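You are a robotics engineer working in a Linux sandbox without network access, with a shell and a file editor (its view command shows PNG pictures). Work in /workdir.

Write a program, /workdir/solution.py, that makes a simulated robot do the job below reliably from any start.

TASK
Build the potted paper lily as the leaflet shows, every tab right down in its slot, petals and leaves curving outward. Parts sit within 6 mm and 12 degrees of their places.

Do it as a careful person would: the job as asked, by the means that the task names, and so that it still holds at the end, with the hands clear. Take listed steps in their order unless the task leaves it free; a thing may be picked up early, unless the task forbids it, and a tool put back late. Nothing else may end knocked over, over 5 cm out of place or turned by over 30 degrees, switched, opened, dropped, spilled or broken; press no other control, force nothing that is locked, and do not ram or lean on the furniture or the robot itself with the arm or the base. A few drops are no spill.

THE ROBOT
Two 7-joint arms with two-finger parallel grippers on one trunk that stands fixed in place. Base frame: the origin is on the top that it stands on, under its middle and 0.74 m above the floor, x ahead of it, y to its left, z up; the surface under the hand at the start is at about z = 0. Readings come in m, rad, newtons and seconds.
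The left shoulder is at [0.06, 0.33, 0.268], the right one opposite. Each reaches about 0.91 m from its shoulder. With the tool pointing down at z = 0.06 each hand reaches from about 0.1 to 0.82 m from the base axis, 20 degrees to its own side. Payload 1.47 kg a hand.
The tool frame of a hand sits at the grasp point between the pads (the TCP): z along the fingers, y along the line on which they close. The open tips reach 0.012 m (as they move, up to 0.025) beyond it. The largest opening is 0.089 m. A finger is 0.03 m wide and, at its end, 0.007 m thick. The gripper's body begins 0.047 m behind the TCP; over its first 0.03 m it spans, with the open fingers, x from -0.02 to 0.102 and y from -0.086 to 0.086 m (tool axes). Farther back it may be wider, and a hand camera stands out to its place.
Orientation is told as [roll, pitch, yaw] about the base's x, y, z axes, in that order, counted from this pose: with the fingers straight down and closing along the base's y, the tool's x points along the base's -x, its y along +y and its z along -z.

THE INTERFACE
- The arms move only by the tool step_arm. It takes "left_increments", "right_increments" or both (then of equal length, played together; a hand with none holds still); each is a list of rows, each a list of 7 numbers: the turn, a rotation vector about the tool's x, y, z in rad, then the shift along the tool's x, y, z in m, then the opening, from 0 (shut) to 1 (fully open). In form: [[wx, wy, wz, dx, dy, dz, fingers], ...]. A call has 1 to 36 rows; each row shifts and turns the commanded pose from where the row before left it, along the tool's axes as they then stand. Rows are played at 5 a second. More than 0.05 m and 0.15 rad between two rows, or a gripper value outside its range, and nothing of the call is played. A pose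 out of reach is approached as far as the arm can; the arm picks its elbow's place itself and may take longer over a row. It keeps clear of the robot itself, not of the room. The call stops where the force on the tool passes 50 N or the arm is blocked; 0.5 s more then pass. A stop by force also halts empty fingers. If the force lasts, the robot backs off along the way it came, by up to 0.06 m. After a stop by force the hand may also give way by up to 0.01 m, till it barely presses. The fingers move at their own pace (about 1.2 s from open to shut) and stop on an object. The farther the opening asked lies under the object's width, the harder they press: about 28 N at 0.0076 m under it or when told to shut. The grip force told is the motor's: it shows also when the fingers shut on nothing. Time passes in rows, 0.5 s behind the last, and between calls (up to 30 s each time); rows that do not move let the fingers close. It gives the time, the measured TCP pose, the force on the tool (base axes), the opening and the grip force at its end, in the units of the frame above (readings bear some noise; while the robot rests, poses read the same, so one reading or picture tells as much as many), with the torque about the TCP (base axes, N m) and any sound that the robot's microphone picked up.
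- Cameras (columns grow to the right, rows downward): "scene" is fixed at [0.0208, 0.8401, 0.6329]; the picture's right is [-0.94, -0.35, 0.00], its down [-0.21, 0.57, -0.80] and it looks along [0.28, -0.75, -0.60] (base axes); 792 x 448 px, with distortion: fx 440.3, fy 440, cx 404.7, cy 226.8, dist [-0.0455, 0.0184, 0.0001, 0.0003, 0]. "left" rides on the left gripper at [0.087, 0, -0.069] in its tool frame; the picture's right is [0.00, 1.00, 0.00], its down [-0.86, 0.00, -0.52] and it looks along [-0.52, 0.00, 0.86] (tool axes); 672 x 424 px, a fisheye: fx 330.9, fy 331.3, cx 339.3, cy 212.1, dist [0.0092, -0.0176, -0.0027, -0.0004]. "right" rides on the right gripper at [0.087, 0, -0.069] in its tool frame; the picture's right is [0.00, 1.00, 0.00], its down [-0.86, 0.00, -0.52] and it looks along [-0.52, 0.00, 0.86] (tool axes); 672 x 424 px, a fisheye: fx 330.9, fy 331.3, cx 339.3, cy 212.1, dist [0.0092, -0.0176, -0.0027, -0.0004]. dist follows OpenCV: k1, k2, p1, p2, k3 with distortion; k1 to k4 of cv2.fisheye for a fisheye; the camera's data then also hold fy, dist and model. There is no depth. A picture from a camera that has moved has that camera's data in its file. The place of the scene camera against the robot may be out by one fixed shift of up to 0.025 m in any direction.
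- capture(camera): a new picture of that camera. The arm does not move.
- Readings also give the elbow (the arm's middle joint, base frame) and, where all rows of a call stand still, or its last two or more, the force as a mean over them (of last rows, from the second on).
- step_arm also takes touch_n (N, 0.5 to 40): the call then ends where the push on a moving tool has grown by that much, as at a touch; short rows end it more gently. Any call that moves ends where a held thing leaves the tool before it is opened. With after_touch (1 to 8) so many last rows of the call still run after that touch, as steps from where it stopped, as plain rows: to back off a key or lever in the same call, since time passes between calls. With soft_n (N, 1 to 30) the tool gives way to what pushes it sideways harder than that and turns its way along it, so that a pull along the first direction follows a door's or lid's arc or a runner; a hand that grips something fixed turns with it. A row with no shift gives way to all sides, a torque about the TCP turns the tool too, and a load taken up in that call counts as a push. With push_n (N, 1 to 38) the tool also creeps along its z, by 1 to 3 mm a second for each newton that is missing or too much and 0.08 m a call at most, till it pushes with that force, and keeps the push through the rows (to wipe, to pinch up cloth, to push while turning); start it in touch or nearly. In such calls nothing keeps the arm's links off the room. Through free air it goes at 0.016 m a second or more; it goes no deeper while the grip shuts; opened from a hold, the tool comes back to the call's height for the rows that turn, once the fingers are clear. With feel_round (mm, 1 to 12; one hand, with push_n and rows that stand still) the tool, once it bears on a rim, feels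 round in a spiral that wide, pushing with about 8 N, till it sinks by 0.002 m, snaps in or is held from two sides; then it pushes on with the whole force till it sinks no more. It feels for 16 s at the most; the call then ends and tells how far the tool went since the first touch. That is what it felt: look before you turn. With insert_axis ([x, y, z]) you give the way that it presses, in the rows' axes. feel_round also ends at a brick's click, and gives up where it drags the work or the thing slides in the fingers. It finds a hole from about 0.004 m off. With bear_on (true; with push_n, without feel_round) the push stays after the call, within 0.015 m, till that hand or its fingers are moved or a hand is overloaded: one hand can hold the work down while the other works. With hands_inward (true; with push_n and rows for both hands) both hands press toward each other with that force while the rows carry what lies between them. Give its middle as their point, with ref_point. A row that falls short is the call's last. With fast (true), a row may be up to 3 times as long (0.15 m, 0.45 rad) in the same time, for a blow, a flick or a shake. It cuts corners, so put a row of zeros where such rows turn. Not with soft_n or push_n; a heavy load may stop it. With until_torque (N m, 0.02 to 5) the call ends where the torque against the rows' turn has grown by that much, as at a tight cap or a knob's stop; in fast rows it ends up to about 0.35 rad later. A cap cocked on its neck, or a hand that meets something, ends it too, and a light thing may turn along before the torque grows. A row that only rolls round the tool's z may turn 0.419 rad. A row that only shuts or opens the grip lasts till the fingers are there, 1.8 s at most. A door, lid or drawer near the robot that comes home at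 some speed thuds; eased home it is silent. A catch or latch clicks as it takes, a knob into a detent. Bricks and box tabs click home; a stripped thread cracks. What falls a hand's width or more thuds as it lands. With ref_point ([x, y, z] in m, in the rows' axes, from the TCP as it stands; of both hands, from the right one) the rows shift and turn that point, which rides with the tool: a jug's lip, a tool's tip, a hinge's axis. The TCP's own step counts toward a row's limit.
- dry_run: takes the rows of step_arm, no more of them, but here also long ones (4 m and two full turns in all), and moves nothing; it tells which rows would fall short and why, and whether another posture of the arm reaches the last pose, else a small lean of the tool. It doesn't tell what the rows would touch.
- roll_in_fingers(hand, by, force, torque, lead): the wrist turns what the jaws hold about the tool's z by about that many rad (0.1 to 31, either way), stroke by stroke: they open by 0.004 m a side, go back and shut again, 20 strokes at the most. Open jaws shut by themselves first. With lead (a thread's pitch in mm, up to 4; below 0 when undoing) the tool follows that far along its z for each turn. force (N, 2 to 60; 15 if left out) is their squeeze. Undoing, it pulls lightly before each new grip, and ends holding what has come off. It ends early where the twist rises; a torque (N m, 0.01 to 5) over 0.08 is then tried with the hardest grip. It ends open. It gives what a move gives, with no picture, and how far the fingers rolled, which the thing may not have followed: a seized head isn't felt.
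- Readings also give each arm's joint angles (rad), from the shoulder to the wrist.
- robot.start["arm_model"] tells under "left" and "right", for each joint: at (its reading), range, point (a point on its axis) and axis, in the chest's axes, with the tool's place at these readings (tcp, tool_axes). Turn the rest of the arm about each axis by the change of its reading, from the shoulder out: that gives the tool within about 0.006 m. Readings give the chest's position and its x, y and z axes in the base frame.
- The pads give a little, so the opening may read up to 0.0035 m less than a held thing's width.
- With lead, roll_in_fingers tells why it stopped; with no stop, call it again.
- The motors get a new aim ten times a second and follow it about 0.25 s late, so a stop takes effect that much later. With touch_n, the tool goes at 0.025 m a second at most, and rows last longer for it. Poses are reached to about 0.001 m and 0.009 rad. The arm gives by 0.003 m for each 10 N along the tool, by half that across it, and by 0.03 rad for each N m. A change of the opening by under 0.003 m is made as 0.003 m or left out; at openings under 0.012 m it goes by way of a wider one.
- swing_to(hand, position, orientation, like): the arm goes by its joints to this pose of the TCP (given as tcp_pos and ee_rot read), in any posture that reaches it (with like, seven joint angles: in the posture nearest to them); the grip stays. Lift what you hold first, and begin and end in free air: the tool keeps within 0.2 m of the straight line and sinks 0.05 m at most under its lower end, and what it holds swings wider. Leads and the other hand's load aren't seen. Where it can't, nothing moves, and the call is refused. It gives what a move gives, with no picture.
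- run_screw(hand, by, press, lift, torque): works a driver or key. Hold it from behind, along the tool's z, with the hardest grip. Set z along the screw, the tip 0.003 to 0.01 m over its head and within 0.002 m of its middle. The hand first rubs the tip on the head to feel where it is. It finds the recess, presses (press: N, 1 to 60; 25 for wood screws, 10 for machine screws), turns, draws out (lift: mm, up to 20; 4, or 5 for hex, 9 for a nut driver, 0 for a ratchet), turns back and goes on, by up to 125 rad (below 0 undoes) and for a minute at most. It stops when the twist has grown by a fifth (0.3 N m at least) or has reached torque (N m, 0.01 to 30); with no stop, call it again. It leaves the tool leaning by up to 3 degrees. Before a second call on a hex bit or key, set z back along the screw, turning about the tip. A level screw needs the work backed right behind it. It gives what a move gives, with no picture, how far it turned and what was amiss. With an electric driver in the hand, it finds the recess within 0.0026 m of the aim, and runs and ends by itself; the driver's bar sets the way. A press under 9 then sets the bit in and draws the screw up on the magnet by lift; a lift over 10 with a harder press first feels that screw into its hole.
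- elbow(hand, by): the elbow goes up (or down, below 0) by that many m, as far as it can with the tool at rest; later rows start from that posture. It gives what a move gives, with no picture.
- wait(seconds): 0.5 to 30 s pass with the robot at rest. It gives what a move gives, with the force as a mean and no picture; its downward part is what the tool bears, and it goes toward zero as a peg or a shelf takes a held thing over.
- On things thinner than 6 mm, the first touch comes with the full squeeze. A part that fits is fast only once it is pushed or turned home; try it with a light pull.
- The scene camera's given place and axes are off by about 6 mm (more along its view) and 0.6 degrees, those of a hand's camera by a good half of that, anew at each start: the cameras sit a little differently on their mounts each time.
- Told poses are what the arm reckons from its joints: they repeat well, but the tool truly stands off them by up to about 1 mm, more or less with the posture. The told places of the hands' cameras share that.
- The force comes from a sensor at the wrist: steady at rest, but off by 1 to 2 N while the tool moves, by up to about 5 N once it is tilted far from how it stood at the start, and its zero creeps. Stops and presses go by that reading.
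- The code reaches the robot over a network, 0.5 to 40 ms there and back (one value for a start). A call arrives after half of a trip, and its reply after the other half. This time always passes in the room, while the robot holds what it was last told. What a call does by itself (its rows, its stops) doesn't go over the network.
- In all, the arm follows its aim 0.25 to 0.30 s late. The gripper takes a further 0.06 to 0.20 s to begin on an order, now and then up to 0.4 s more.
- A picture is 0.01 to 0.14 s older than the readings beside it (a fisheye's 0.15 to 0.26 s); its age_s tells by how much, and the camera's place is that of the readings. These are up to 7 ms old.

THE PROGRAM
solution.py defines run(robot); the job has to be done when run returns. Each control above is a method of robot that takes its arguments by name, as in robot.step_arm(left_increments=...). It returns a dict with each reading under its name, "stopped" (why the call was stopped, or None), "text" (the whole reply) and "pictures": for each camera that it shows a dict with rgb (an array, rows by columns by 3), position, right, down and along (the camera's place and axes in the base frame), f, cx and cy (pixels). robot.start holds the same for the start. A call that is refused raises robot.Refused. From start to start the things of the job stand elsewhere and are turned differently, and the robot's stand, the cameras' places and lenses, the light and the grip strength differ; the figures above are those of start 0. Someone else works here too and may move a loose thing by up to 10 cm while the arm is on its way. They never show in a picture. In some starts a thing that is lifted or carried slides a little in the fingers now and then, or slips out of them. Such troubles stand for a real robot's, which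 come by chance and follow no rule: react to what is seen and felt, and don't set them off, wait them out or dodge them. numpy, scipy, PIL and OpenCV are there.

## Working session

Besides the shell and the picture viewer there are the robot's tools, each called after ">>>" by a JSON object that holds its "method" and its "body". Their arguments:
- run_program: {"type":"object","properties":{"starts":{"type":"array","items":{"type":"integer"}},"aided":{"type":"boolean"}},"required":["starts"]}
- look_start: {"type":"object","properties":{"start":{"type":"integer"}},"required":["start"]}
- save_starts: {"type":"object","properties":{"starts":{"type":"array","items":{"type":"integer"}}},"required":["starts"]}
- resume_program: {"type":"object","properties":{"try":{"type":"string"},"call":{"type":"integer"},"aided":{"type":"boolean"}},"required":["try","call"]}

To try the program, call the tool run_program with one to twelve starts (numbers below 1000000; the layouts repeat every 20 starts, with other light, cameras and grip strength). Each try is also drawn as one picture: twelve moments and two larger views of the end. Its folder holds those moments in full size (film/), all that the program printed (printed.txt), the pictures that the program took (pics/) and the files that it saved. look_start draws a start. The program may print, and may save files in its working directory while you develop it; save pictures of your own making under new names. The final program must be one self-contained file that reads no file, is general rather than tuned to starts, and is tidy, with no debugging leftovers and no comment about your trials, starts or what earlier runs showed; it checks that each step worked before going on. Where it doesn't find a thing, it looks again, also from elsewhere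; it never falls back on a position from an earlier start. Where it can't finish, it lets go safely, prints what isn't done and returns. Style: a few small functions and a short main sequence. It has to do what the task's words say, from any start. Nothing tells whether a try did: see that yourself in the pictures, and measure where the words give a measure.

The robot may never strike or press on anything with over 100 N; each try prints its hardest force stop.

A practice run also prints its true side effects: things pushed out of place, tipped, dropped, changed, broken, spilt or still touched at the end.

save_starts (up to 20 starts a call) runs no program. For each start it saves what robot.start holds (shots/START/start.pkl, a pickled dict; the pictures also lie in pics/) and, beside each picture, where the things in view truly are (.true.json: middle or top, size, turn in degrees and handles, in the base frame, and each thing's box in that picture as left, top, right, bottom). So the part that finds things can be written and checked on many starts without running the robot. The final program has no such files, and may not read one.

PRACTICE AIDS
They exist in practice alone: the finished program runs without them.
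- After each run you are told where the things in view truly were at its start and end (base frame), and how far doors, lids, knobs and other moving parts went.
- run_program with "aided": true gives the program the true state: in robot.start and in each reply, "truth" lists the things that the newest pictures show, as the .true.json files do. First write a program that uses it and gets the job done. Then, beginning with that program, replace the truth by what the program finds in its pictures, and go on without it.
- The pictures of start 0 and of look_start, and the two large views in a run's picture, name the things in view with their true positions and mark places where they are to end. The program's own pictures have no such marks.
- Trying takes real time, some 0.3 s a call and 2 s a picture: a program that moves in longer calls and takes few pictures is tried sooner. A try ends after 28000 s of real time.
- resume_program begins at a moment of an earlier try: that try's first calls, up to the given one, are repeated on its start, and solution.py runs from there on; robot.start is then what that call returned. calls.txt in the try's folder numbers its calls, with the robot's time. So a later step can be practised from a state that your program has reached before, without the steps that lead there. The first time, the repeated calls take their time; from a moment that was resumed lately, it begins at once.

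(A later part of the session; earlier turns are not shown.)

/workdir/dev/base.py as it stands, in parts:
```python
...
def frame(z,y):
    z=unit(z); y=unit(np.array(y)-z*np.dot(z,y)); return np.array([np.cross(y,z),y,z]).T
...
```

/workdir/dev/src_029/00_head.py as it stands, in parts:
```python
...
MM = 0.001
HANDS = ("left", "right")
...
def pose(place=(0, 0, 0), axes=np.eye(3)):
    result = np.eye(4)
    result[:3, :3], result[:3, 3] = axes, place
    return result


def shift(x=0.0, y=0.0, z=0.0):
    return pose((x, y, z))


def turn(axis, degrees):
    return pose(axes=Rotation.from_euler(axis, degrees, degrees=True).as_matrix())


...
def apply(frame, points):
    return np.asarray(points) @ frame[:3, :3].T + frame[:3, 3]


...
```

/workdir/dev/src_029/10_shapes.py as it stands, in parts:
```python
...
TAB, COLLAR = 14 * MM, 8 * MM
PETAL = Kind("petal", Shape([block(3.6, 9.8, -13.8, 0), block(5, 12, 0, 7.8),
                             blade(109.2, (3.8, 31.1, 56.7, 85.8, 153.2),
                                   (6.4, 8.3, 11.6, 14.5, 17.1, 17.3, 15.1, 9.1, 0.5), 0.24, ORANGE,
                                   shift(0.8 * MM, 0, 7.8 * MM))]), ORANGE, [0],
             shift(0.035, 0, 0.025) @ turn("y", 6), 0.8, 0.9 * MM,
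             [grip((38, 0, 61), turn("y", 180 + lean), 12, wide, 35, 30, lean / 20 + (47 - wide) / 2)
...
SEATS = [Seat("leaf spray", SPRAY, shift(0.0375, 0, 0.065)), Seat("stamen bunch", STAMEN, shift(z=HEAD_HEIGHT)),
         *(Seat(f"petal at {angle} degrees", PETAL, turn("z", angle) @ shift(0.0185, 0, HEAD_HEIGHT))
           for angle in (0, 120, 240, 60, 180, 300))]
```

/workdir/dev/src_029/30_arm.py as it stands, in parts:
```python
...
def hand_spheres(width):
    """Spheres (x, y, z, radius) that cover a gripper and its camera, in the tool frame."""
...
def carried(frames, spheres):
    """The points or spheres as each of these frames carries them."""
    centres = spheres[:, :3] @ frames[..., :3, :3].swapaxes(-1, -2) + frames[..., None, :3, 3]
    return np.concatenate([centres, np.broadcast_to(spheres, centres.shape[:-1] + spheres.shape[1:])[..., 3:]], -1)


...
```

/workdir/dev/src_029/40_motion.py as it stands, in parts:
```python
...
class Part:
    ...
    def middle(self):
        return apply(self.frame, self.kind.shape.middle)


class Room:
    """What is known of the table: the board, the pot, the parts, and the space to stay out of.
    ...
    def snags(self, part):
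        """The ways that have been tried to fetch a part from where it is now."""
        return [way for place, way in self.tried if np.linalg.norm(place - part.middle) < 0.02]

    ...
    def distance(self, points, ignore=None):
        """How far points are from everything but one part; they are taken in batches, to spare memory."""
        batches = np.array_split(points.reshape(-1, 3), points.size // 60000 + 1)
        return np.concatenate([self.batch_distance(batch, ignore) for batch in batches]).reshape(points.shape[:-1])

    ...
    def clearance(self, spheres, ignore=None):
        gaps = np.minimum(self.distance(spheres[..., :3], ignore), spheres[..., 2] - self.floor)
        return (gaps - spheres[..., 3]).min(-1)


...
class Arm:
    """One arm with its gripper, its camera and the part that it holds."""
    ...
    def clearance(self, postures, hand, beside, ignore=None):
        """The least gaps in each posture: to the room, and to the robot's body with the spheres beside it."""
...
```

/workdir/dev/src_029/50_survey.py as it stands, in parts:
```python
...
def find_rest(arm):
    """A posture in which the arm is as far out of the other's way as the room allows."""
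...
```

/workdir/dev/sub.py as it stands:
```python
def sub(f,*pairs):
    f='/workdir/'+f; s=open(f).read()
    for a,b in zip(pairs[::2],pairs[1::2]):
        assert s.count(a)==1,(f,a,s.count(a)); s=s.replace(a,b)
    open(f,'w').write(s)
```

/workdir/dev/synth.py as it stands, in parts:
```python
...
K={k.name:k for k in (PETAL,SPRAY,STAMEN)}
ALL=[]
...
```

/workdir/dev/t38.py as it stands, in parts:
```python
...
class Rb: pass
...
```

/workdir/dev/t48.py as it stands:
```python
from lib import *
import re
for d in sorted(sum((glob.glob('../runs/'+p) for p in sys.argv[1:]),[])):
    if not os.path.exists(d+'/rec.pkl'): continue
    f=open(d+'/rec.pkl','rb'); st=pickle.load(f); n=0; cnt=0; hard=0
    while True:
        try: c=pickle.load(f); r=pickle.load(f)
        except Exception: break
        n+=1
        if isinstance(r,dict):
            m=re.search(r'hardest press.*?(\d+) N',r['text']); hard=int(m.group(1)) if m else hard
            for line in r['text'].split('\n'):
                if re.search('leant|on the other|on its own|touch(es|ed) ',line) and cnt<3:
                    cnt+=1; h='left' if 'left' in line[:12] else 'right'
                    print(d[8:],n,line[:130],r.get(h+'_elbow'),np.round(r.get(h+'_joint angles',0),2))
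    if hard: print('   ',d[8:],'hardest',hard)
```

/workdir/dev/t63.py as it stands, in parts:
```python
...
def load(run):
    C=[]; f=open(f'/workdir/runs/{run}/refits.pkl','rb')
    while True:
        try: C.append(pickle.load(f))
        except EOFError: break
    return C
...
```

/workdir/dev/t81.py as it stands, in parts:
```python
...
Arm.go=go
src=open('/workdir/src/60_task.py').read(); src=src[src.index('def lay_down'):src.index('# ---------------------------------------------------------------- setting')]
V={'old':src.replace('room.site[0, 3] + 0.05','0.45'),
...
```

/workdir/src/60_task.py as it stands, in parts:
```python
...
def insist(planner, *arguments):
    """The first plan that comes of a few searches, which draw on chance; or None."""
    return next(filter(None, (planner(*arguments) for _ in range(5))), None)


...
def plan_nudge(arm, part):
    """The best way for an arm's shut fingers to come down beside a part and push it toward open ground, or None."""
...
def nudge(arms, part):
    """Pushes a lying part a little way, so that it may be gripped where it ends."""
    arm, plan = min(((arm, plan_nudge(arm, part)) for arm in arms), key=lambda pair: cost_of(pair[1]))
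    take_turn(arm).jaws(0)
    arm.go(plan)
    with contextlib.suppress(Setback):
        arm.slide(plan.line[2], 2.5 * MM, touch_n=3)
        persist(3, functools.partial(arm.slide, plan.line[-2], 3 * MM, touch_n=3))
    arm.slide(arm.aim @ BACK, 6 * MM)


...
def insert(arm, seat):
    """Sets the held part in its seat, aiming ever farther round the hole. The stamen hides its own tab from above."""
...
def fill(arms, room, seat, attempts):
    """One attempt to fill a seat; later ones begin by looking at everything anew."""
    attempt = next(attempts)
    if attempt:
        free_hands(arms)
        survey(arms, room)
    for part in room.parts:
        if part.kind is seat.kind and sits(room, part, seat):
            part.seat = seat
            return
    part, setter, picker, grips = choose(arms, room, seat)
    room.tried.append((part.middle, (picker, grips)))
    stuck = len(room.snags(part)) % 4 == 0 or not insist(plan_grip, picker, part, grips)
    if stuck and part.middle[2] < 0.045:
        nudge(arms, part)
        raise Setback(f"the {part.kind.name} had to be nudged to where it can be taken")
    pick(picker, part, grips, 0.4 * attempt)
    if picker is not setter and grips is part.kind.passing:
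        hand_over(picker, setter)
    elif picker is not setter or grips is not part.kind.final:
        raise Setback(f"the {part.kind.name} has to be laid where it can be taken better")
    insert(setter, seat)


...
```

>>> {"method": "run_program", "body": {"starts": [1403,1448,1581,1606,1627,1649,1671,1696], "aided": true}}

```text
start 1403: the program ran to its end; ended at 1710 s after 993 calls; force stops 0; side effects: none; picture: runs/029_start1403/film.png
truly, at the start (base frame, m): leaf spray middle [0.41, -0.016, 0.035], turned -90.0 degrees; stamen bunch middle [0.458, 0.181, 0.019], turned 100.0 degrees; lily petal middle [0.196, 0.257, 0.011], turned 86.0 degrees; lily petal middle [0.3, 0.405, 0.048], turned 0.0 degrees; lily petal middle [0.221, 0.56, 0.007], turned -70.0 degrees; lily petal middle [0.151, 0.007, 0.008], turned -41.0 degrees; lily petal middle [0.3, -0.055, 0.048], turned 0.0 degrees; lily petal middle [0.111, -0.169, 0.008], turned -12.0 degrees; lily pot middle [0.315, 0.175, 0.065], turned -90.0 degrees; lily project board middle [0.36, 0.175, 0.012], turned -90.0 degrees; lily leaflet middle [0.636, 0.161, 0.133], turned -87.0 degrees
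truly, at the end (base frame, m): leaf spray middle [0.315, 0.097, 0.076], turned -90.0 degrees; stamen bunch middle [0.315, 0.175, 0.157], turned -75.0 degrees; lily petal middle [0.315, 0.234, 0.145], turned 90.0 degrees; lily petal middle [0.264, 0.204, 0.145], turned 150.0 degrees; lily petal middle [0.366, 0.145, 0.145], turned -30.0 degrees; lily petal middle [0.315, 0.116, 0.145], turned -90.0 degrees; lily petal middle [0.264, 0.146, 0.145], turned -150.0 degrees; lily petal middle [0.366, 0.204, 0.145], turned 30.0 degrees
truly, parts that move: brown carton left top flap turns from 90 (shut) to 0 (open) degrees: 0 at the start, 0 to 0 on the way, 0 at the end
Trying again: practice: dropped the leaf spray at [ 0.322 -0.073  0.238]
Trying again: the left hand cannot get at the leaf spray
Trying again: the leaf spray has to be laid where it can be taken better
Trying again: the leaf spray has to be laid where it can be taken better
Trying again: the leaf spray has to be laid where it can be taken better
Trying again: the leaf spray has to be laid where it can be taken better
Trying again: practice: dropped the stamen bunch at [0.363 0.159 0.293]
Trying again: practice: dropped the petal at [0.17  0.109 0.27 ]
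Trying again: the petal slipped from the left hand
Trying again: practice: dropped the petal at [0.239 0.064 0.234]
Trying again: the petal slipped from the left hand
Trying again: practice: dropped the petal at [0.316 0.012 0.262]
Trying again: the petal slipped from the right hand
The lily is built.
real 1934 calls 993

start 1448: the program ran to its end; ended at 1426 s after 842 calls; force stops 0; side effects: none; picture: runs/029_start1448/film.png
truly, at the start (base frame, m): leaf spray middle [0.41, -0.166, 0.035], turned -90.0 degrees; stamen bunch middle [0.374, 0.129, 0.019], turned 39.0 degrees; lily petal middle [0.3, 0.185, 0.048], turned 0.0 degrees; lily petal middle [0.3, 0.255, 0.048], turned 0.0 degrees; lily petal middle [0.3, 0.325, 0.048], turned 0.0 degrees; lily petal middle [0.3, -0.135, 0.048], turned 0.0 degrees; lily petal middle [0.3, -0.205, 0.048], turned 0.0 degrees; lily petal middle [0.24, -0.381, 0.032], turned 28.0 degrees; lily pot middle [0.315, 0.025, 0.065], turned -90.0 degrees; lily project board middle [0.36, 0.025, 0.012], turned -90.0 degrees; lily leaflet middle [0.64, -0.01, 0.133], turned -88.0 degrees
truly, at the end (base frame, m): leaf spray middle [0.315, -0.053, 0.076], turned -90.0 degrees; stamen bunch middle [0.315, 0.025, 0.157], turned -134.0 degrees; lily petal middle [0.366, 0.054, 0.145], turned 30.0 degrees; lily petal middle [0.315, -0.034, 0.145], turned -90.0 degrees; lily petal middle [0.366, -0.004, 0.145], turned -30.0 degrees; lily petal middle [0.265, -0.004, 0.145], turned -150.0 degrees; lily petal middle [0.315, 0.084, 0.145], turned 90.0 degrees; lily petal middle [0.264, 0.054, 0.145], turned 150.0 degrees
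Trying again: practice: stand the spray
Trying again: the leaf spray has to be laid where it can be taken better
Trying again: practice: dropped the stamen bunch at [0.376 0.131 0.09 ]
Trying again: practice: dropped the petal at [ 0.416 -0.002  0.243]
Trying again: practice: dropped the petal at [ 0.339 -0.17   0.178]
Trying again: practice: dropped the petal at [ 0.321 -0.107  0.265]
Trying again: the petal slipped from the left hand
Trying again: the left hand cannot get at the petal
The lily is built.
real 1658 calls 842

start 1581: the program ran to its end; ended at 1397 s after 819 calls; force stops 0; side effects: none; picture: runs/029_start1581/film.png
truly, at the start (base frame, m): leaf spray middle [0.41, -0.316, 0.035], turned -90.0 degrees; stamen bunch middle [0.506, -0.053, 0.017], turned 173.0 degrees; lily petal middle [0.3, 0.035, 0.048], turned 0.0 degrees; lily petal middle [0.3, 0.105, 0.048], turned 0.0 degrees; lily petal middle [0.3, 0.175, 0.048], turned 0.0 degrees; lily petal middle [0.3, -0.285, 0.048], turned 0.0 degrees; lily petal middle [0.3, -0.355, 0.048], turned 0.0 degrees; lily petal middle [0.174, -0.443, 0.008], turned -43.0 degrees; lily pot middle [0.315, -0.125, 0.065], turned -90.0 degrees; lily project board middle [0.36, -0.125, 0.012], turned -90.0 degrees
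truly, at the end (base frame, m): leaf spray middle [0.315, -0.203, 0.076], turned -90.0 degrees; stamen bunch middle [0.315, -0.125, 0.157], turned 45.0 degrees; lily petal middle [0.316, -0.183, 0.145], turned -90.0 degrees; lily petal middle [0.366, -0.096, 0.145], turned 30.0 degrees; lily petal middle [0.315, -0.066, 0.145], turned 90.0 degrees; lily petal middle [0.265, -0.155, 0.145], turned -150.0 degrees; lily petal middle [0.366, -0.154, 0.145], turned -30.0 degrees; lily petal middle [0.264, -0.096, 0.145], turned 150.0 degrees
Trying again: practice: dropped the leaf spray at [ 0.407 -0.278  0.129]
Trying again: practice: dropped the stamen bunch at [ 0.421 -0.051  0.24 ]
Trying again: practice: dropped the petal at [0.401 0.032 0.221]
Trying again: practice: dropped the petal at [ 0.385 -0.035  0.276]
Trying again: the petal slipped from the right hand
Trying again: practice: dropped the petal at [ 0.443 -0.291  0.299]
Trying again: the petal has to be laid where it can be taken better
The lily is built.
real 1664 calls 819

start 1606: the program ran to its end; ended at 1856 s after 1079 calls; force stops 0; side effects: none; picture: runs/029_start1606/film.png
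truly, at the start (base frame, m): leaf spray middle [0.41, -0.116, 0.035], turned -90.0 degrees; stamen bunch middle [0.482, 0.126, 0.019], turned -127.0 degrees; lily petal middle [0.159, 0.126, 0.008], turned -21.0 degrees; lily petal middle [0.3, 0.305, 0.048], turned 0.0 degrees; lily petal middle [0.24, 0.451, 0.008], turned -103.0 degrees; lily petal middle [0.176, -0.066, 0.019], turned 37.0 degrees; lily petal middle [0.3, -0.155, 0.048], turned 0.0 degrees; lily petal middle [0.19, -0.209, 0.014], turned -93.0 degrees; lily pot middle [0.315, 0.075, 0.065], turned -90.0 degrees; lily project board middle [0.36, 0.075, 0.012], turned -90.0 degrees; lily leaflet middle [0.638, 0.009, 0.133], turned -89.0 degrees
truly, at the end (base frame, m): leaf spray middle [0.309, -0.005, 0.076], turned -98.0 degrees; stamen bunch middle [0.32, 0.072, 0.157], turned -174.0 degrees; lily petal middle [0.375, 0.094, 0.145], turned 22.0 degrees; lily petal middle [0.275, 0.109, 0.145], turned 142.0 degrees; lily petal middle [0.366, 0.036, 0.145], turned -38.0 degrees; lily petal middle [0.266, 0.05, 0.145], turned -158.0 degrees; lily petal middle [0.312, 0.014, 0.145], turned -98.0 degrees; lily petal middle [0.329, 0.13, 0.145], turned 82.0 degrees
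Trying again: practice: stand the spray
Trying again: the leaf spray has to be laid where it can be taken better
Trying again: practice: dropped the stamen bunch at [0.467 0.151 0.083]
Trying again: the left arm stopped (left hand): the held thing left the tool; the commanded pose is now the measured one
Trying again: the right hand cannot set the stamen bunch as it holds it
Trying again: practice: dropped the petal at [ 0.247 -0.079  0.171]
Trying again: the petal slipped from the left hand
Trying again: practice: dropped the petal at [ 0.362 -0.069  0.262]
Trying again: practice: dropped the petal at [0.174 0.146 0.127]
Trying again: the petal slipped from the right hand
Trying again: the right hand cannot get at the petal
Trying again: the petal has to be laid where it can be taken better
Trying again: the left arm stopped in row 6 (left hand): the force on the tool changed by as much as was asked; the commanded pose now lies on the row's line, as far along as the tool got
Trying again: the left arm stopped in row 3 (left hand): the force on the tool changed by as much as was asked; the commanded pose now lies on the row's line, as far along as the tool got
NUDGE petal [ 0.259 -0.089  0.028] {}
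Trying again: the petal had to be nudged to where it can be taken
Trying again: the right hand cannot get at the petal
Trying again: the left arm stopped in row 25 (left hand): the force on the tool changed by as much as was asked; the commanded pose now lies on the row's line, as far along as the tool got
Trying again: the left arm stopped in row 3 (left hand): the force on the tool changed by as much as was asked; the commanded pose now lies on the row's line, as far along as the tool got
NUDGE petal [ 0.249 -0.084  0.028] {}
Trying again: the petal had to be nudged to where it can be taken
The lily is built.
real 2133 calls 1079

start 1627: the program ran to its end; ended at 2001 s after 1173 calls; force stops 0; side effects: none; picture: runs/029_start1627/film.png
truly, at the start (base frame, m): leaf spray middle [0.41, -0.216, 0.035], turned -90.0 degrees; stamen bunch middle [0.493, 0.069, 0.016], turned 10.0 degrees; lily petal middle [0.134, 0.152, 0.008], turned -79.0 degrees; lily petal middle [0.3, 0.205, 0.048], turned 0.0 degrees; lily petal middle [0.3, 0.275, 0.048], turned 0.0 degrees; lily petal middle [0.3, -0.185, 0.048], turned 0.0 degrees; lily petal middle [0.3, -0.255, 0.048], turned 0.0 degrees; lily petal middle [0.186, -0.359, 0.013], turned 4.0 degrees; lily pot middle [0.315, -0.025, 0.065], turned -90.0 degrees; lily project board middle [0.36, -0.025, 0.012], turned -90.0 degrees; lily leaflet middle [0.635, -0.025, 0.133], turned -90.0 degrees
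truly, at the end (base frame, m): leaf spray middle [0.315, -0.103, 0.076], turned -90.0 degrees; stamen bunch middle [0.315, -0.025, 0.157], turned -15.0 degrees; lily petal middle [0.315, 0.034, 0.145], turned 90.0 degrees; lily petal middle [0.308, 0.024, 0.044], turned -61.0 degrees; lily petal middle [0.264, 0.005, 0.145], turned 150.0 degrees; lily petal middle [0.315, -0.083, 0.145], turned -90.0 degrees; lily petal middle [0.366, 0.005, 0.145], turned 30.0 degrees; lily petal middle [0.366, -0.054, 0.145], turned -30.0 degrees
Trying again: practice: stand the spray
Trying again: the leaf spray has to be laid where it can be taken better
Trying again: the right hand cannot set the stamen bunch as it holds it
Trying again: practice: dropped the stamen bunch at [0.185 0.111 0.101]
Trying again: practice: dropped the petal at [0.365 0.193 0.201]
Trying again: the petal slipped from the right hand
Trying again: practice: dropped the petal at [0.412 0.054 0.278]
Trying again: practice: dropped the petal at [0.297 0.048 0.304]
Trying again: the petal has to be laid where it can be taken better
Trying again: the left hand cannot get at the petal
Trying again: the right hand cannot get at the petal
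Trying again: the right hand cannot get at the petal
Trying again: the left hand cannot get at the petal
Trying again: the left hand cannot get at the petal
Trying again: the right hand cannot get at the petal
Trying again: the right hand cannot get at the petal
Trying again: the left hand cannot get at the petal
Trying again: the left hand cannot get at the petal
Trying again: the right hand cannot get at the petal
Trying again: the left hand cannot get at the petal
Trying again: the right hand cannot get at the petal
Trying again: the right hand cannot get at the petal
Trying again: the left hand cannot get at the petal
Trying again: the left hand cannot get at the petal
Trying again: the right hand cannot get at the petal
Trying again: the left hand cannot get at the petal
Giving up: the right hand cannot get at the petal
Not done: petal at 300 degrees
real 2098 calls 1173

start 1649: the program ran to its end; ended at 1434 s after 855 calls; force stops 0; side effects: none; picture: runs/029_start1649/film.png
truly, at the start (base frame, m): leaf spray middle [0.36, -0.116, 0.035], turned -90.0 degrees; stamen bunch middle [0.326, 0.295, 0.019], turned -170.0 degrees; lily petal middle [0.25, 0.235, 0.048], turned 0.0 degrees; lily petal middle [0.25, 0.305, 0.048], turned 0.0 degrees; lily petal middle [0.25, 0.375, 0.048], turned 0.0 degrees; lily petal middle [0.25, -0.085, 0.048], turned 0.0 degrees; lily petal middle [0.25, -0.155, 0.048], turned 0.0 degrees; lily petal middle [0.298, -0.327, 0.006], turned -116.0 degrees; lily pot middle [0.265, 0.075, 0.065], turned -90.0 degrees; lily project board middle [0.31, 0.075, 0.012], turned -90.0 degrees; lily leaflet middle [0.59, 0.123, 0.133], turned -89.0 degrees
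truly, at the end (base frame, m): leaf spray middle [0.265, -0.003, 0.076], turned -90.0 degrees; stamen bunch middle [0.265, 0.075, 0.157], turned -151.0 degrees; lily petal middle [0.316, 0.105, 0.145], turned 30.0 degrees; lily petal middle [0.214, 0.104, 0.145], turned 150.0 degrees; lily petal middle [0.214, 0.046, 0.145], turned -150.0 degrees; lily petal middle [0.265, 0.017, 0.145], turned -90.0 degrees; lily petal middle [0.316, 0.046, 0.145], turned -30.0 degrees; lily petal middle [0.265, 0.134, 0.145], turned 90.0 degrees
Trying again: practice: stand the spray
Trying again: the leaf spray has to be laid where it can be taken better
Trying again: the right hand cannot get at the leaf spray
Trying again: practice: dropped the stamen bunch at [0.358 0.15  0.119]
Trying again: practice: dropped the petal at [0.315 0.364 0.179]
Trying again: practice: dropped the petal at [0.319 0.324 0.136]
Trying again: the petal slipped from the left hand
Trying again: practice: dropped the petal at [0.356 0.317 0.124]
Trying again: the petal slipped from the left hand
Trying again: the left arm stopped in row 26 (left hand): the force on the tool changed by as much as was asked; the commanded pose now lies on the row's line, as far along as the tool got
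Trying again: the left arm stopped in row 4 (left hand): the force on the tool changed by as much as was asked; the commanded pose now lies on the row's line, as far along as the tool got
NUDGE petal [0.346 0.282 0.027] {}
Trying again: the petal had to be nudged to where it can be taken
Trying again: the left hand cannot get at the petal
NUDGE petal [0.359 0.293 0.022] {}
Trying again: the petal had to be nudged to where it can be taken
The lily is built.
real 1669 calls 855

start 1671: the program ran to its end; ended at 1560 s after 940 calls; force stops 0; side effects: none; picture: runs/029_start1671/film.png
truly, at the start (base frame, m): leaf spray middle [0.41, -0.166, 0.035], turned -90.0 degrees; stamen bunch middle [0.488, -0.06, 0.019], turned -89.0 degrees; lily petal middle [0.19, 0.065, 0.015], turned 0.0 degrees; lily petal middle [0.3, 0.255, 0.048], turned 0.0 degrees; lily petal middle [0.219, 0.433, 0.032], turned -115.0 degrees; lily petal middle [0.203, -0.061, 0.019], turned -7.0 degrees; lily petal middle [0.3, -0.205, 0.048], turned 0.0 degrees; lily petal middle [0.212, -0.304, 0.008], turned -32.0 degrees; lily pot middle [0.315, 0.025, 0.065], turned -90.0 degrees; lily project board middle [0.36, 0.025, 0.012], turned -90.0 degrees; lily leaflet middle [0.644, -0.016, 0.133], turned -92.0 degrees
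truly, at the end (base frame, m): leaf spray middle [0.315, -0.053, 0.076], turned -90.0 degrees; stamen bunch middle [0.315, 0.025, 0.157], turned 136.0 degrees; lily petal middle [0.315, 0.084, 0.145], turned 90.0 degrees; lily petal middle [0.264, -0.004, 0.145], turned -150.0 degrees; lily petal middle [0.315, -0.033, 0.145], turned -90.0 degrees; lily petal middle [0.366, 0.054, 0.145], turned 30.0 degrees; lily petal middle [0.264, 0.055, 0.145], turned 150.0 degrees; lily petal middle [0.366, -0.004, 0.145], turned -30.0 degrees
Trying again: practice: dropped the leaf spray at [ 0.387 -0.156  0.156]
Trying again: practice: dropped the stamen bunch at [ 0.432 -0.066  0.153]
Trying again: practice: dropped the petal at [ 0.317 -0.073  0.218]
Trying again: practice: dropped the petal at [0.301 0.467 0.084]
Trying again: the petal slipped from the left hand
Trying again: practice: dropped the petal at [0.401 0.245 0.231]
Trying again: the petal slipped from the left hand
Trying again: the right arm stopped (right hand): the held thing left the tool; the commanded pose is now the measured one
Trying again: the petal has to be laid where it can be taken better
Trying again: the petal has to be laid where it can be taken better
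The lily is built.
real 1811 calls 940

start 1696: the program ran to its end; ended at 1412 s after 850 calls; force stops 0; side effects: none; picture: runs/029_start1696/film.png
truly, at the start (base frame, m): leaf spray middle [0.41, -0.216, 0.035], turned -90.0 degrees; stamen bunch middle [0.414, -0.141, 0.019], turned -112.0 degrees; lily petal middle [0.3, 0.135, 0.048], turned 0.0 degrees; lily petal middle [0.3, 0.205, 0.048], turned 0.0 degrees; lily petal middle [0.3, 0.275, 0.048], turned 0.0 degrees; lily petal middle [0.3, -0.185, 0.048], turned 0.0 degrees; lily petal middle [0.109, -0.157, 0.008], turned -46.0 degrees; lily petal middle [0.249, -0.423, 0.014], turned -21.0 degrees; lily pot middle [0.315, -0.025, 0.065], turned -90.0 degrees; lily project board middle [0.36, -0.025, 0.012], turned -90.0 degrees; lily leaflet middle [0.631, -0.008, 0.133], turned -91.0 degrees
truly, at the end (base frame, m): leaf spray middle [0.315, -0.103, 0.076], turned -90.0 degrees; stamen bunch middle [0.315, -0.024, 0.157], turned -15.0 degrees; lily petal middle [0.315, -0.083, 0.145], turned -90.0 degrees; lily petal middle [0.366, -0.054, 0.145], turned -30.0 degrees; lily petal middle [0.266, -0.052, 0.147], turned -150.0 degrees; lily petal middle [0.315, 0.034, 0.145], turned 90.0 degrees; lily petal middle [0.264, 0.005, 0.145], turned 150.0 degrees; lily petal middle [0.363, 0.004, 0.147], turned 30.0 degrees
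Trying again: practice: stand the spray
Trying again: the leaf spray has to be laid where it can be taken better
Trying again: the left hand cannot get at the leaf spray
Trying again: the stamen bunch has to be laid where it can be taken better
Trying again: practice: dropped the stamen bunch at [ 0.444 -0.144  0.082]
Trying again: the petal has to be laid where it can be taken better
Trying again: practice: dropped the petal at [ 0.37  -0.153  0.199]
Trying again: practice: dropped the petal at [ 0.373 -0.306  0.134]
Trying again: the petal slipped from the right hand
Trying again: the right hand missed the petal
Trying again: practice: dropped the petal at [ 0.137 -0.106  0.11 ]
Trying again: the petal slipped from the left hand
The lily is built.
real 1595 calls 850
```

```bash
cd /workdir; python3 dev/t48.py 'runs/029*'; grep -h "chosen petal at 300" runs/029_start1627/log.txt | sort | uniq -c | head -5; grep -h -A1 "chosen petal at 300" runs/029_start1627/log.txt | tail -1; ls runs/029_start1627/pics | tail -8; grep -n "pot moved\|board moved" runs/029_start*/log.txt | cut -c1-200; python3 dev/t88.py 'runs/029_start16[04]*' | sed 's/array//g'
```

```text
      1 chosen petal at 300 degrees [0.303 0.033 0.061] set left pick left final
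      1 chosen petal at 300 degrees [0.303 0.033 0.061] set right pick left passing
      3 chosen petal at 300 degrees [0.304 0.032 0.062] set left pick left final
      2 chosen petal at 300 degrees [0.304 0.032 0.062] set left pick left others
      2 chosen petal at 300 degrees [0.304 0.032 0.062] set left pick right others
   up [-0.131 -0.005  0.991]
986_left.json
986_left.png
990_left.json
990_left.png
996_right.json
996_right.png
999_right.json
999_right.png
runs/029_start1606/log.txt:341:!! SETBACK pot moved [ 0.006 10.   ] [0.8 0.2] -99.93855624011654 -98.0
/workdir/runs/029_start1606
   910 petal [259. -89.  28.] (([253., -78.,  12.]), 45.0, 53) -> (([244., -74.,  11.]), 43.0, 49) [ 292. -102.   51.] STOP [288. -99.  52.] STOP
   975 petal [249. -84.  28.] (([244., -74.,  11.]), 43.0, 49) -> (([ 247., -118.,   15.]), 80.0, 59) [ 221. -134.   42.] STOP [ 221. -133.   41.] STOP
/workdir/runs/029_start1649
   690 petal [346. 282.  27.] (([346., 293.,  44.]), -134.0, 111) -> (([352., 300.,  41.]), -41.0, 121) [321. 329.  40.] STOP [321. 329.  40.] STOP
   745 petal [359. 293.  22.] (([352., 300.,  41.]), -41.0, 121) -> (([301., 326.,  41.]), 3.0, 120) [414. 261.  45.] ok [355. 331.  44.] ok
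```

View /workdir/runs/029_start1627/film.png

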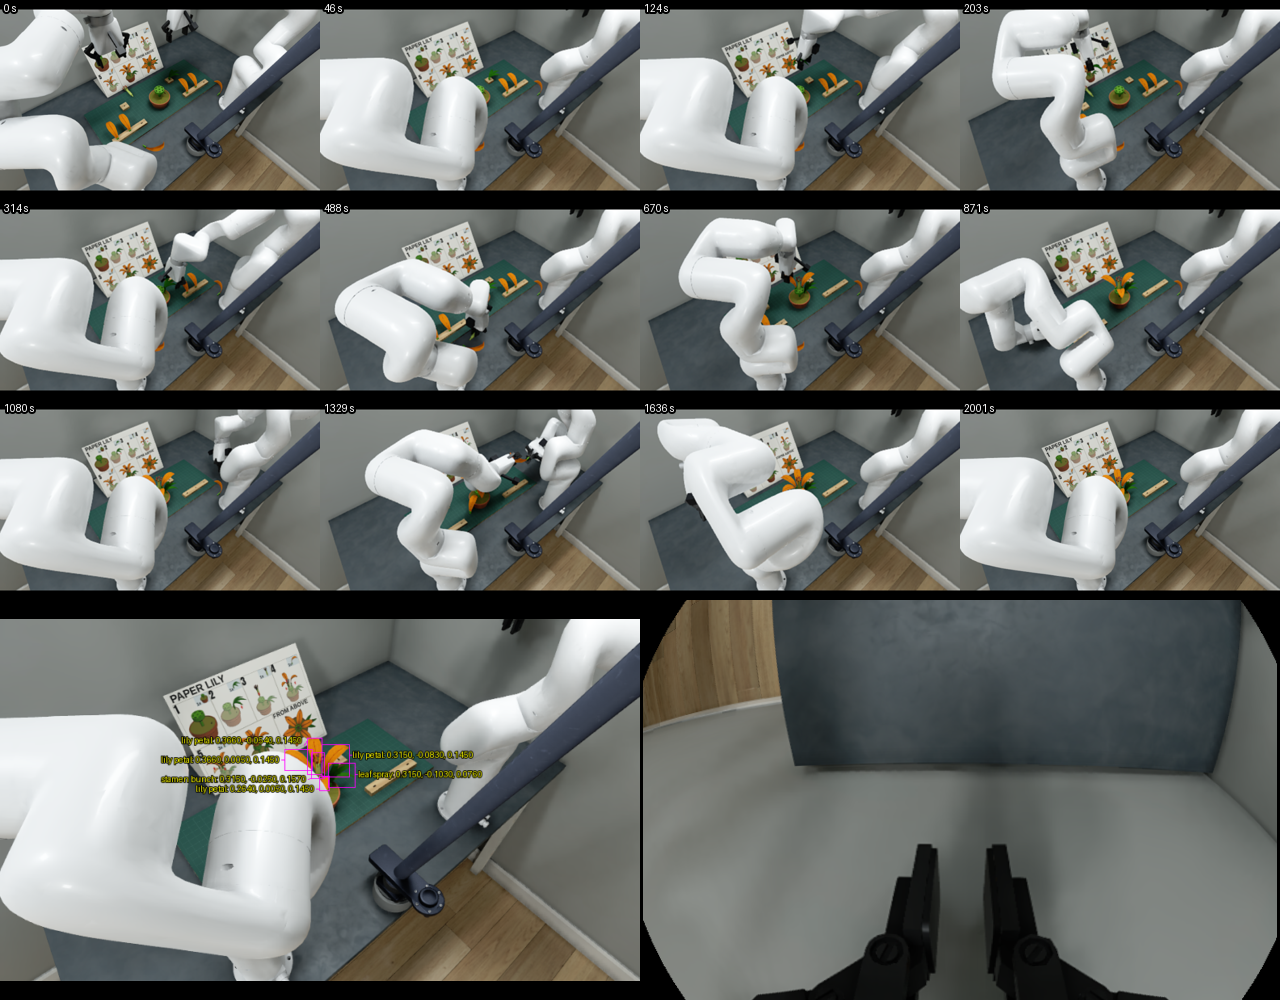

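```bash
cd /workdir && cat dev/replay.py; grep -n "^rng\|default_rng" src/*.py; sed -n 325,341p runs/029_start1606/log.txt | sed -E 's/q \[[^]]*\]//' | cut -c1-200; grep -n "left the tool" -B12 runs/029_start1606/log.txt | sed -E 's/q \[[^]]*\]//' | cut -c1-200 | head -30
```

```text
"""Replays a recorded run with its own source, and dumps the refit cases."""
import sys,pickle,os,warnings,glob; warnings.simplefilter('ignore')
d=sys.argv[1]
for f in sorted(glob.glob('/workdir/src/*.py')): exec(compile(open(f).read(),f,'exec'))
def log(*a): pass
f=open(d+'/rec.pkl','rb'); start=pickle.load(f)
def dec(x):
    if isinstance(x,dict):
        for p in (x.get('pictures') or {}).values(): p['png']=p['rgb']; p['rgb']=cv2.imdecode(p['rgb'],1)
    return x
class Mock:
    class Refused(Exception): pass
    start=dec(start); n=0; truth=[]
    def __getattr__(s,name):
        def g(**kw):
            s.n+=1; n,k=pickle.load(f); r=dec(pickle.load(f))
            assert n==name,(s.n,n,name)
            if 'like' in k: assert np.allclose(k['like'],kw['like'],atol=1e-3),(s.n,k,kw)
            if isinstance(r,str): raise s.Refused(r)
            s.truth=r.get('truth',s.truth); return r
        return g
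M=Mock(); out=open(d+'/refits.pkl','wb')
_vi=View.__init__
def vi(s,p,m): _vi(s,p,m); s.raw=({k:v for k,v in p.items() if k!='rgb'},m)
View.__init__=vi
_refit=refit
def refit(room,part,views):
    hide_known(room,views,part)
    pickle.dump(dict(kind=part.kind.name,prior=part.frame,views=[(*v.raw,np.packbits(v.hidden)) for v in views],truth=M.truth,n=M.n,pot=room.pot,who=sys._getframe(1).f_code.co_name),out); out.flush()
    _refit(room,part,views)
run(M); print('done',M.n)
src/00_head.py:23:rng = np.random.default_rng(0)
307 509.2 swing r [ 458.7 -373.4  253.8]  F [0.5, -0.2, 1.0] w 0.0175 0.1 dq 0.063  
308 511.3 swing r [ 330.9 -500.1  379.3]  F [0.7, 0.6, 1.2] w 0.0175 0.0 dq 0.027  
309 514.0 swing l [294.5 476.7 315.9]  F [-0.2, 0.0, -0.1] w 0.0 22.5 dq 0.011  
311 capture left
312 516.6 swing l [301.2 292.3 336.6]  F [-0.1, 0.1, 0.0] w 0.0 22.8 dq 0.010  
313 518.0 swing l [202.  166.2 344.9]  F [0.5, 0.2, 0.0] w 0.0 22.9 dq 0.018  
314 519.0 swing l [226.6 196.6 315.9]  F [0.4, 0.0, 0.0] w 0.0 22.9 dq 0.049  
316 capture left
317 521.8 swing l [418.9 268.6 477.4]  F [0.3, -0.2, -0.2] w 0.0 22.7 dq 0.012  
318 523.3 swing l [376.8 487.5 415.1]  F [0.0, 0.0, -0.2] w 0.0 22.4 dq 0.006  
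319 525.7 swing l [240.  619.7 379.8]  F [0.3, -0.1, 0.0] w 0.0 22.4 dq 0.003  
320 528.2 swing r [ 237.6 -363.8  315.4]  F [0.8, -0.7, 0.7] w 0.0175 0.0 dq 0.006  
322 capture right
323 531.0 swing r [242.  -63.  315.4]  F [0.0, -1.1, 0.4] w 0.0175 0.1 dq 0.009  
325 capture right
   board [0.001 0.02 ]
!! SETBACK pot moved [ 0.006 10.   ] [0.8 0.2] -99.93855624011654 -98.0
255-244 capture left
256-245 407.7 step_ l [437.4 162.8 104.3]  F [0.0, 0.1, -0.3] w 0.0235 0.0   
257-247 capture left
258-248 410.0 step_ l [462.8 147.2  91.8]  F [-0.1, 0.1, -0.1] w 0.0235 0.1   
259-   refit 13 close_in stamen bunch [0.78 0.81] [0.8  0.81] [0.82 0.81] truth [-0.3 -0.2 -0.4  0.4] moved [0.1 0.4 1. ] [  0.4   0.4 -59.2] 
260-249 411.8 step_ l [461.9 147.2  82.7]  F [-0.1, 0.2, -0.1] w 0.0235 0.1   
261-250 416.0 step_ l [466.2 154.2  37.3]  F [-0.1, 0.0, 0.1] w 0.0235 0.0   
262-251 417.4 step_ l [466.2 153.3  37.4]  F [-0.12, 0.13, -0.03] w 0.0137 28.0   
263-   grasped left stamen bunch at [ 2. -1. 27.] w 0.0137
264-252 419.9 step_ l [466.5 153.4  55.7]  F [-0.1, 0.1, -0.2] w 0.0137 27.7   
265-253 420.7 step_ l [466.3 153.7  67.6]  F [-0.1, 0.2, -0.1] w 0.0137 28.1   
266-254 421.9 swing l [466.8 155.3 108.1]  F [0.0, 0.1, -0.1] w 0.0137 28.0 dq 0.010  
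267:255 424.0 swing l [389.7 169.  137.2]  F [-0.6, 0.4, 1.0] w 0.0 22.8 dq 0.584 stopped (left hand): the held thing left the tool; the commanded pose is now the measured one 
268:!! SETBACK the left arm stopped (left hand): the held thing left the tool; the commanded pose is now the measured one
```

```bash
cd /workdir && sed -n 268,324p runs/029_start1606/log.txt | sed -E 's/q \[[^]]*\]//' | grep -v capture | cut -c1-200; python3 - <<'E'
import pickle,numpy as np
f=open('/workdir/runs/029_start1606/rec.pkl','rb'); pickle.load(f); n=0; last=None
while n<330:
    c=pickle.load(f); r=pickle.load(f); n+=1
    if isinstance(r,dict):
        T=[(t['centre'],t['yaw']) for t in r.get('truth',[]) if 'pot' in t['name']]
        if T and T!=last: print(n,c[0],T); last=T
E
```

```text
!! SETBACK the left arm stopped (left hand): the held thing left the tool; the commanded pose is now the measured one
   laid stamen bunch [0.376 0.153 0.136]
   up at release [-0.433  0.25   0.866]
256 426.8 swing l [409.9 420.4 251.3]  F [0.0, 0.3, 0.3] w 0.0 22.8 dq 0.040  
257 429.3 swing l [239.6 620.7 379.8]  F [0.3, 0.1, 0.0] w 0.0 23.1 dq 0.003  
258 432.0 swing l [266.1 476.6 316. ]  F [-0.6, 0.6, 0.0] w 0.0 22.9 dq 0.006  
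261 435.2 swing l [221.9 304.6 186. ]  F [-0.3, 0.3, -0.2] w 0.0 22.3 dq 0.037  
262 436.5 swing l [198.7 196.5 316.2]  F [0.3, -0.1, 0.0] w 0.0 23.3 dq 0.046  
265 439.3 swing l [222.1 305.3 186.3]  F [-0.4, 0.3, -0.1] w 0.0 22.6 dq 0.016  
266 441.5 swing l [304.6 421.1 272.6]  F [-0.4, 0.5, 0.3] w 0.0 22.5 dq 0.018  
267 442.9 swing l [238.5 620.4 379.7]  F [-0.2, 0.4, 0.2] w 0.0 22.2 dq 0.004  
268 445.1 swing r [ 329.7 -429.2  348.1]  F [0.8, 0.3, 0.6] w 0.0847 0.1 dq 0.003  
269 446.5 swing r [ 312.7 -363.9  315.6]  F [1.0, -0.9, 0.4] w 0.0847 0.1 dq 0.010  
272 449.0 swing r [ 332.6 -226.4  334.9]  F [0.6, -0.7, 0.5] w 0.0847 0.0 dq 0.005  
273 450.2 swing r [313.  -82.9 316.1]  F [0.4, -0.4, 0.5] w 0.0847 0.1 dq 0.003  
   board [0.002 0.025]
surveyed 8 pe[ 291 -154   66] pe[290 305  65] pe[177 -85  17] pe[226 465  13] pe[ 174 -197   16] pe[144 115  14] st[363 154  20]
   seat stamen bunch [-105.6   80.6 -106. ] [77.7 33.1 28.1] False
chosen stamen bunch [0.363 0.154 0.02 ] set right pick right final
   up [-0.101  0.988  0.115]
276 457.0 step_ r [312.8 -83.9 315.6]  F [0.73, -0.98, 0.65] w 0.024 0.1   
277 458.4 swing r [376.2  15.2 209. ]  F [0.2, -0.7, 0.2] w 0.024 0.1 dq 0.014  
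278 460.5 swing r [373.2 178.   95. ]  F [0.1, 0.3, 0.8] w 0.024 0.0 dq 0.007  
281 463.6 step_ r [353.1 203.  102.2]  F [0.2, 0.0, 0.8] w 0.024 0.2   
284 465.9 step_ r [373.2 178.2  94.6]  F [-0.1, 0.4, 0.8] w 0.024 0.1   
   refit 15 close_in stamen bunch [0.77 0.79] [0.75 0.8 ] [0.76 0.79] truth [ 1.1  0.4 -0.   1. ] moved [ 0.4  0.1 -1.2] [1.6 0.7 5.1] 
285 468.0 step_ r [369.4 179.7  83.5]  F [0.0, 0.3, 1.1] w 0.018 0.1   
286 472.1 step_ r [373.7 168.6  39.7]  F [-0.1, 0.5, 1.1] w 0.018 0.1   
287 473.3 step_ r [373.8 168.7  39.8]  F [0.03, 0.56, 0.99] w 0.0137 28.0   
   grasped right stamen bunch at [-0.  1. 28.] w 0.0137
288 475.7 step_ r [373.8 168.7  57.7]  F [-0.1, 0.5, 0.8] w 0.0137 27.9   
289 476.4 step_ r [373.6 168.8  69.5]  F [-0.2, 1.7, -0.3] w 0.0137 28.0   
290 478.5 swing r [416.4 144.7 117.4]  F [-0.1, 0.7, 1.3] w 0.0137 27.8 dq 0.010  
291 479.6 swing r [397.7 105.  233.4]  F [-0.1, 0.1, 0.8] w 0.0137 27.9 dq 0.006  
292 481.3 swing r [285.3  58.8 209.3]  F [0.0, -2.3, 0.1] w 0.0137 28.5 dq 0.027  
293 483.2 swing r [342.7  54.9 267.6]  F [-0.5, -2.5, 0.1] w 0.0137 28.1 dq 0.020  
294 484.2 swing r [326.4  55.5 180.5]  F [-0.5, -2.3, 0.1] w 0.0137 27.3 dq 0.028  
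297 489.6 swing l [372.2 147.9 242.5]  F [0.5, 0.6, 0.4] w 0.0 23.2 dq 0.007  
300 494.2 swing l [239.6 620.3 379.7]  F [-0.1, -0.2, 0.1] w 0.0 22.2 dq 0.010  
   refit 17 take_aim stamen bunch [0.44 0.13] [0.59 0.7 ] [0.6  0.71] truth [ 1.4 -0.1  2.3 -0.2] moved [-1.4  6.4  3.7] [23.5  4.1 -1.9] 
!! SETBACK the right hand cannot set the stamen bunch as it holds it
301 497.5 swing r [309.6 -58.2 200.7]  F [0.3, -1.8, 0.3] w 0.0137 27.9 dq 0.027  
302 499.1 swing r [ 361.4 -222.8  261.3]  F [0.2, -0.8, 0.4] w 0.0137 28.2 dq 0.009  
303 500.4 swing r [ 470.9 -198.5  100.1]  F [0.3, -0.8, 0.3] w 0.0137 27.9 dq 0.008  
304 504.4 step_ r [ 449.7 -201.3   55.5]  F [0.4, -1.0, 0.6] w 0.0137 27.5   
305 505.4 step_ r [ 449.6 -201.3   55.5]  F [0.39, -0.99, 0.62] w 0.0175 0.2   
306 507.1 step_ r [ 464.5 -199.2   86.9]  F [0.1, -0.6, 0.6] w 0.0175 0.1   
   laid stamen bunch [ 0.425 -0.194  0.029]
   up at release [-0.019  0.997 -0.073]
1 swing_to [([0.315, 0.075, 0.065], -90.0)]
290 swing_to [([0.32, 0.072, 0.065], -98.0)]
```

```bash
cd /workdir && python3 - <<'E'
import sys; sys.path.insert(0,'dev')
from sub import sub
sub('src/60_task.py',
'''    stuck = len(room.snags(part)) % 4 == 0 or not insist(plan_grip, picker, part, grips)
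    if stuck and part.middle[2] < 0.045:
''','''    racked = room.distance(apply(part.frame, (0, 0, -TAB / 2)), part) < -4 * MM
    if not racked and (len(room.snags(part)) % 4 == 0 or not insist(plan_grip, picker, part, grips)):
''',
'"""Pushes a lying part a little way','"""Pushes a loose part a little way')
E
cd dev && cat > t89.py <<'E'
from synth import *
for k,(start,pot,board,parts) in enumerate(ALL):
    room=Room(); room.pot,room.board,room.site,room.floor=pot,board,board,0; room.parts=[Part(K[n],f) for n,f in parts]
    print(k,[(p.kind.name[:2],bool(p.frame[2,2]>.95),round(float(room.distance(apply(p.frame,(0,0,-TAB/2)),p))*1000)) for p in room.parts if (p.frame[2,2]>.95)!=(room.distance(apply(p.frame,(0,0,-TAB/2)),p)<-5*MM) or -6<room.distance(apply(p.frame,(0,0,-TAB/2)),p)*1000<-1])
start,pot,board,parts=ALL[7]
room=Room(); room.pot,room.board,room.site,room.floor=pot,board,board,0
rb=Rb(); rb.start=start; rd=dict(start); arms=l,r=[Arm(rb,rd,room,h) for h in HANDS]; l.other,r.other=r,l
for a in arms: a.rest=find_rest(a); a.readings[a.hand+'_joint angles']=a.rest
up=np.array([-0.131,-0.005,0.991]); R=turn('z',-61)[:3,:3]; R=Rotation.align_vectors([[0,0,1]],[R@up])[0].as_matrix()@R
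p=Part(PETAL,pose([.304,.032,.062],R)@shift(*-PETAL.shape.middle))
room.parts=[p]+[Part(s.kind,room.pot@s.frame,s) for s in SEATS[:7]]
print(pot[:3,3],p.frame[:3,3],apply(p.frame,PETAL.shape.cloud).min(0),apply(p.frame,PETAL.shape.cloud).max(0),room.distance(apply(p.frame,(0,0,-TAB/2)),p))
for _ in range(2):
  for a in arms:
    pl=plan_nudge(a,p); print(a.hand,pl and (round(pl.cost,1),pl.line[2,:3,3],pl.line[-2,:3,3],pl.line[2,:3,2],room.clearance(carried(pl.line[1:3],hand_spheres(0))).min()))
E
OMP_NUM_THREADS=1 python3 t89.py
```

```text
0 [('le', True, -5), ('pe', True, -6), ('pe', True, -5)]
1 [('pe', True, -6)]
2 [('pe', True, -5), ('pe', True, -5), ('pe', True, -5), ('pe', True, -5)]
3 [('pe', True, -5)]
4 [('pe', True, -5), ('pe', True, -5), ('pe', True, -5)]
5 [('pe', True, -6), ('pe', True, -6)]
6 [('le', True, -5), ('pe', True, -5)]
7 [('pe', True, -4), ('pe', True, -6), ('pe', True, -5), ('pe', True, -6)]
8 [('pe', True, -5)]
9 [('pe', True, -6), ('pe', True, -5), ('pe', True, -5), ('pe', True, -5)]
10 [('pe', True, -5), ('pe', True, -5)]
11 [('pe', True, -5)]
12 [('pe', True, -6)]
13 []
14 [('pe', True, -6), ('pe', True, -6), ('pe', True, -5)]
15 []
16 []
17 [('pe', True, -5)]
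18 [('pe', True, -5), ('pe', True, -5), ('pe', True, -6)]
19 [('pe', True, -6)]
[ 0.315 -0.025  0.   ] [0.288 0.06  0.023] [ 0.282 -0.013  0.009] [0.333 0.065 0.082] 0.00810661613948815
left (np.float64(19.8), array([0.249, 0.04 , 0.04 ]), array([0.318, 0.098, 0.04 ]), array([ 0.578, -0.104, -0.81 ]), np.float64(0.007904677742080254))
right (np.float64(23.9), array([0.265, 0.047, 0.039]), array([0.335, 0.104, 0.039]), array([-0.021, -0.411, -0.911]), np.float64(0.00012759711677850193))
left (np.float64(24.1), array([0.322, 0.064, 0.036]), array([0.234, 0.08 , 0.036]), array([-0.363, -0.434, -0.824]), np.float64(0.0025647293966557048))
right (np.float64(20.3), array([0.326, 0.059, 0.043]), array([0.246, 0.1  , 0.043]), array([-0.523, -0.534, -0.665]), np.float64(0.006548412915409679))
```

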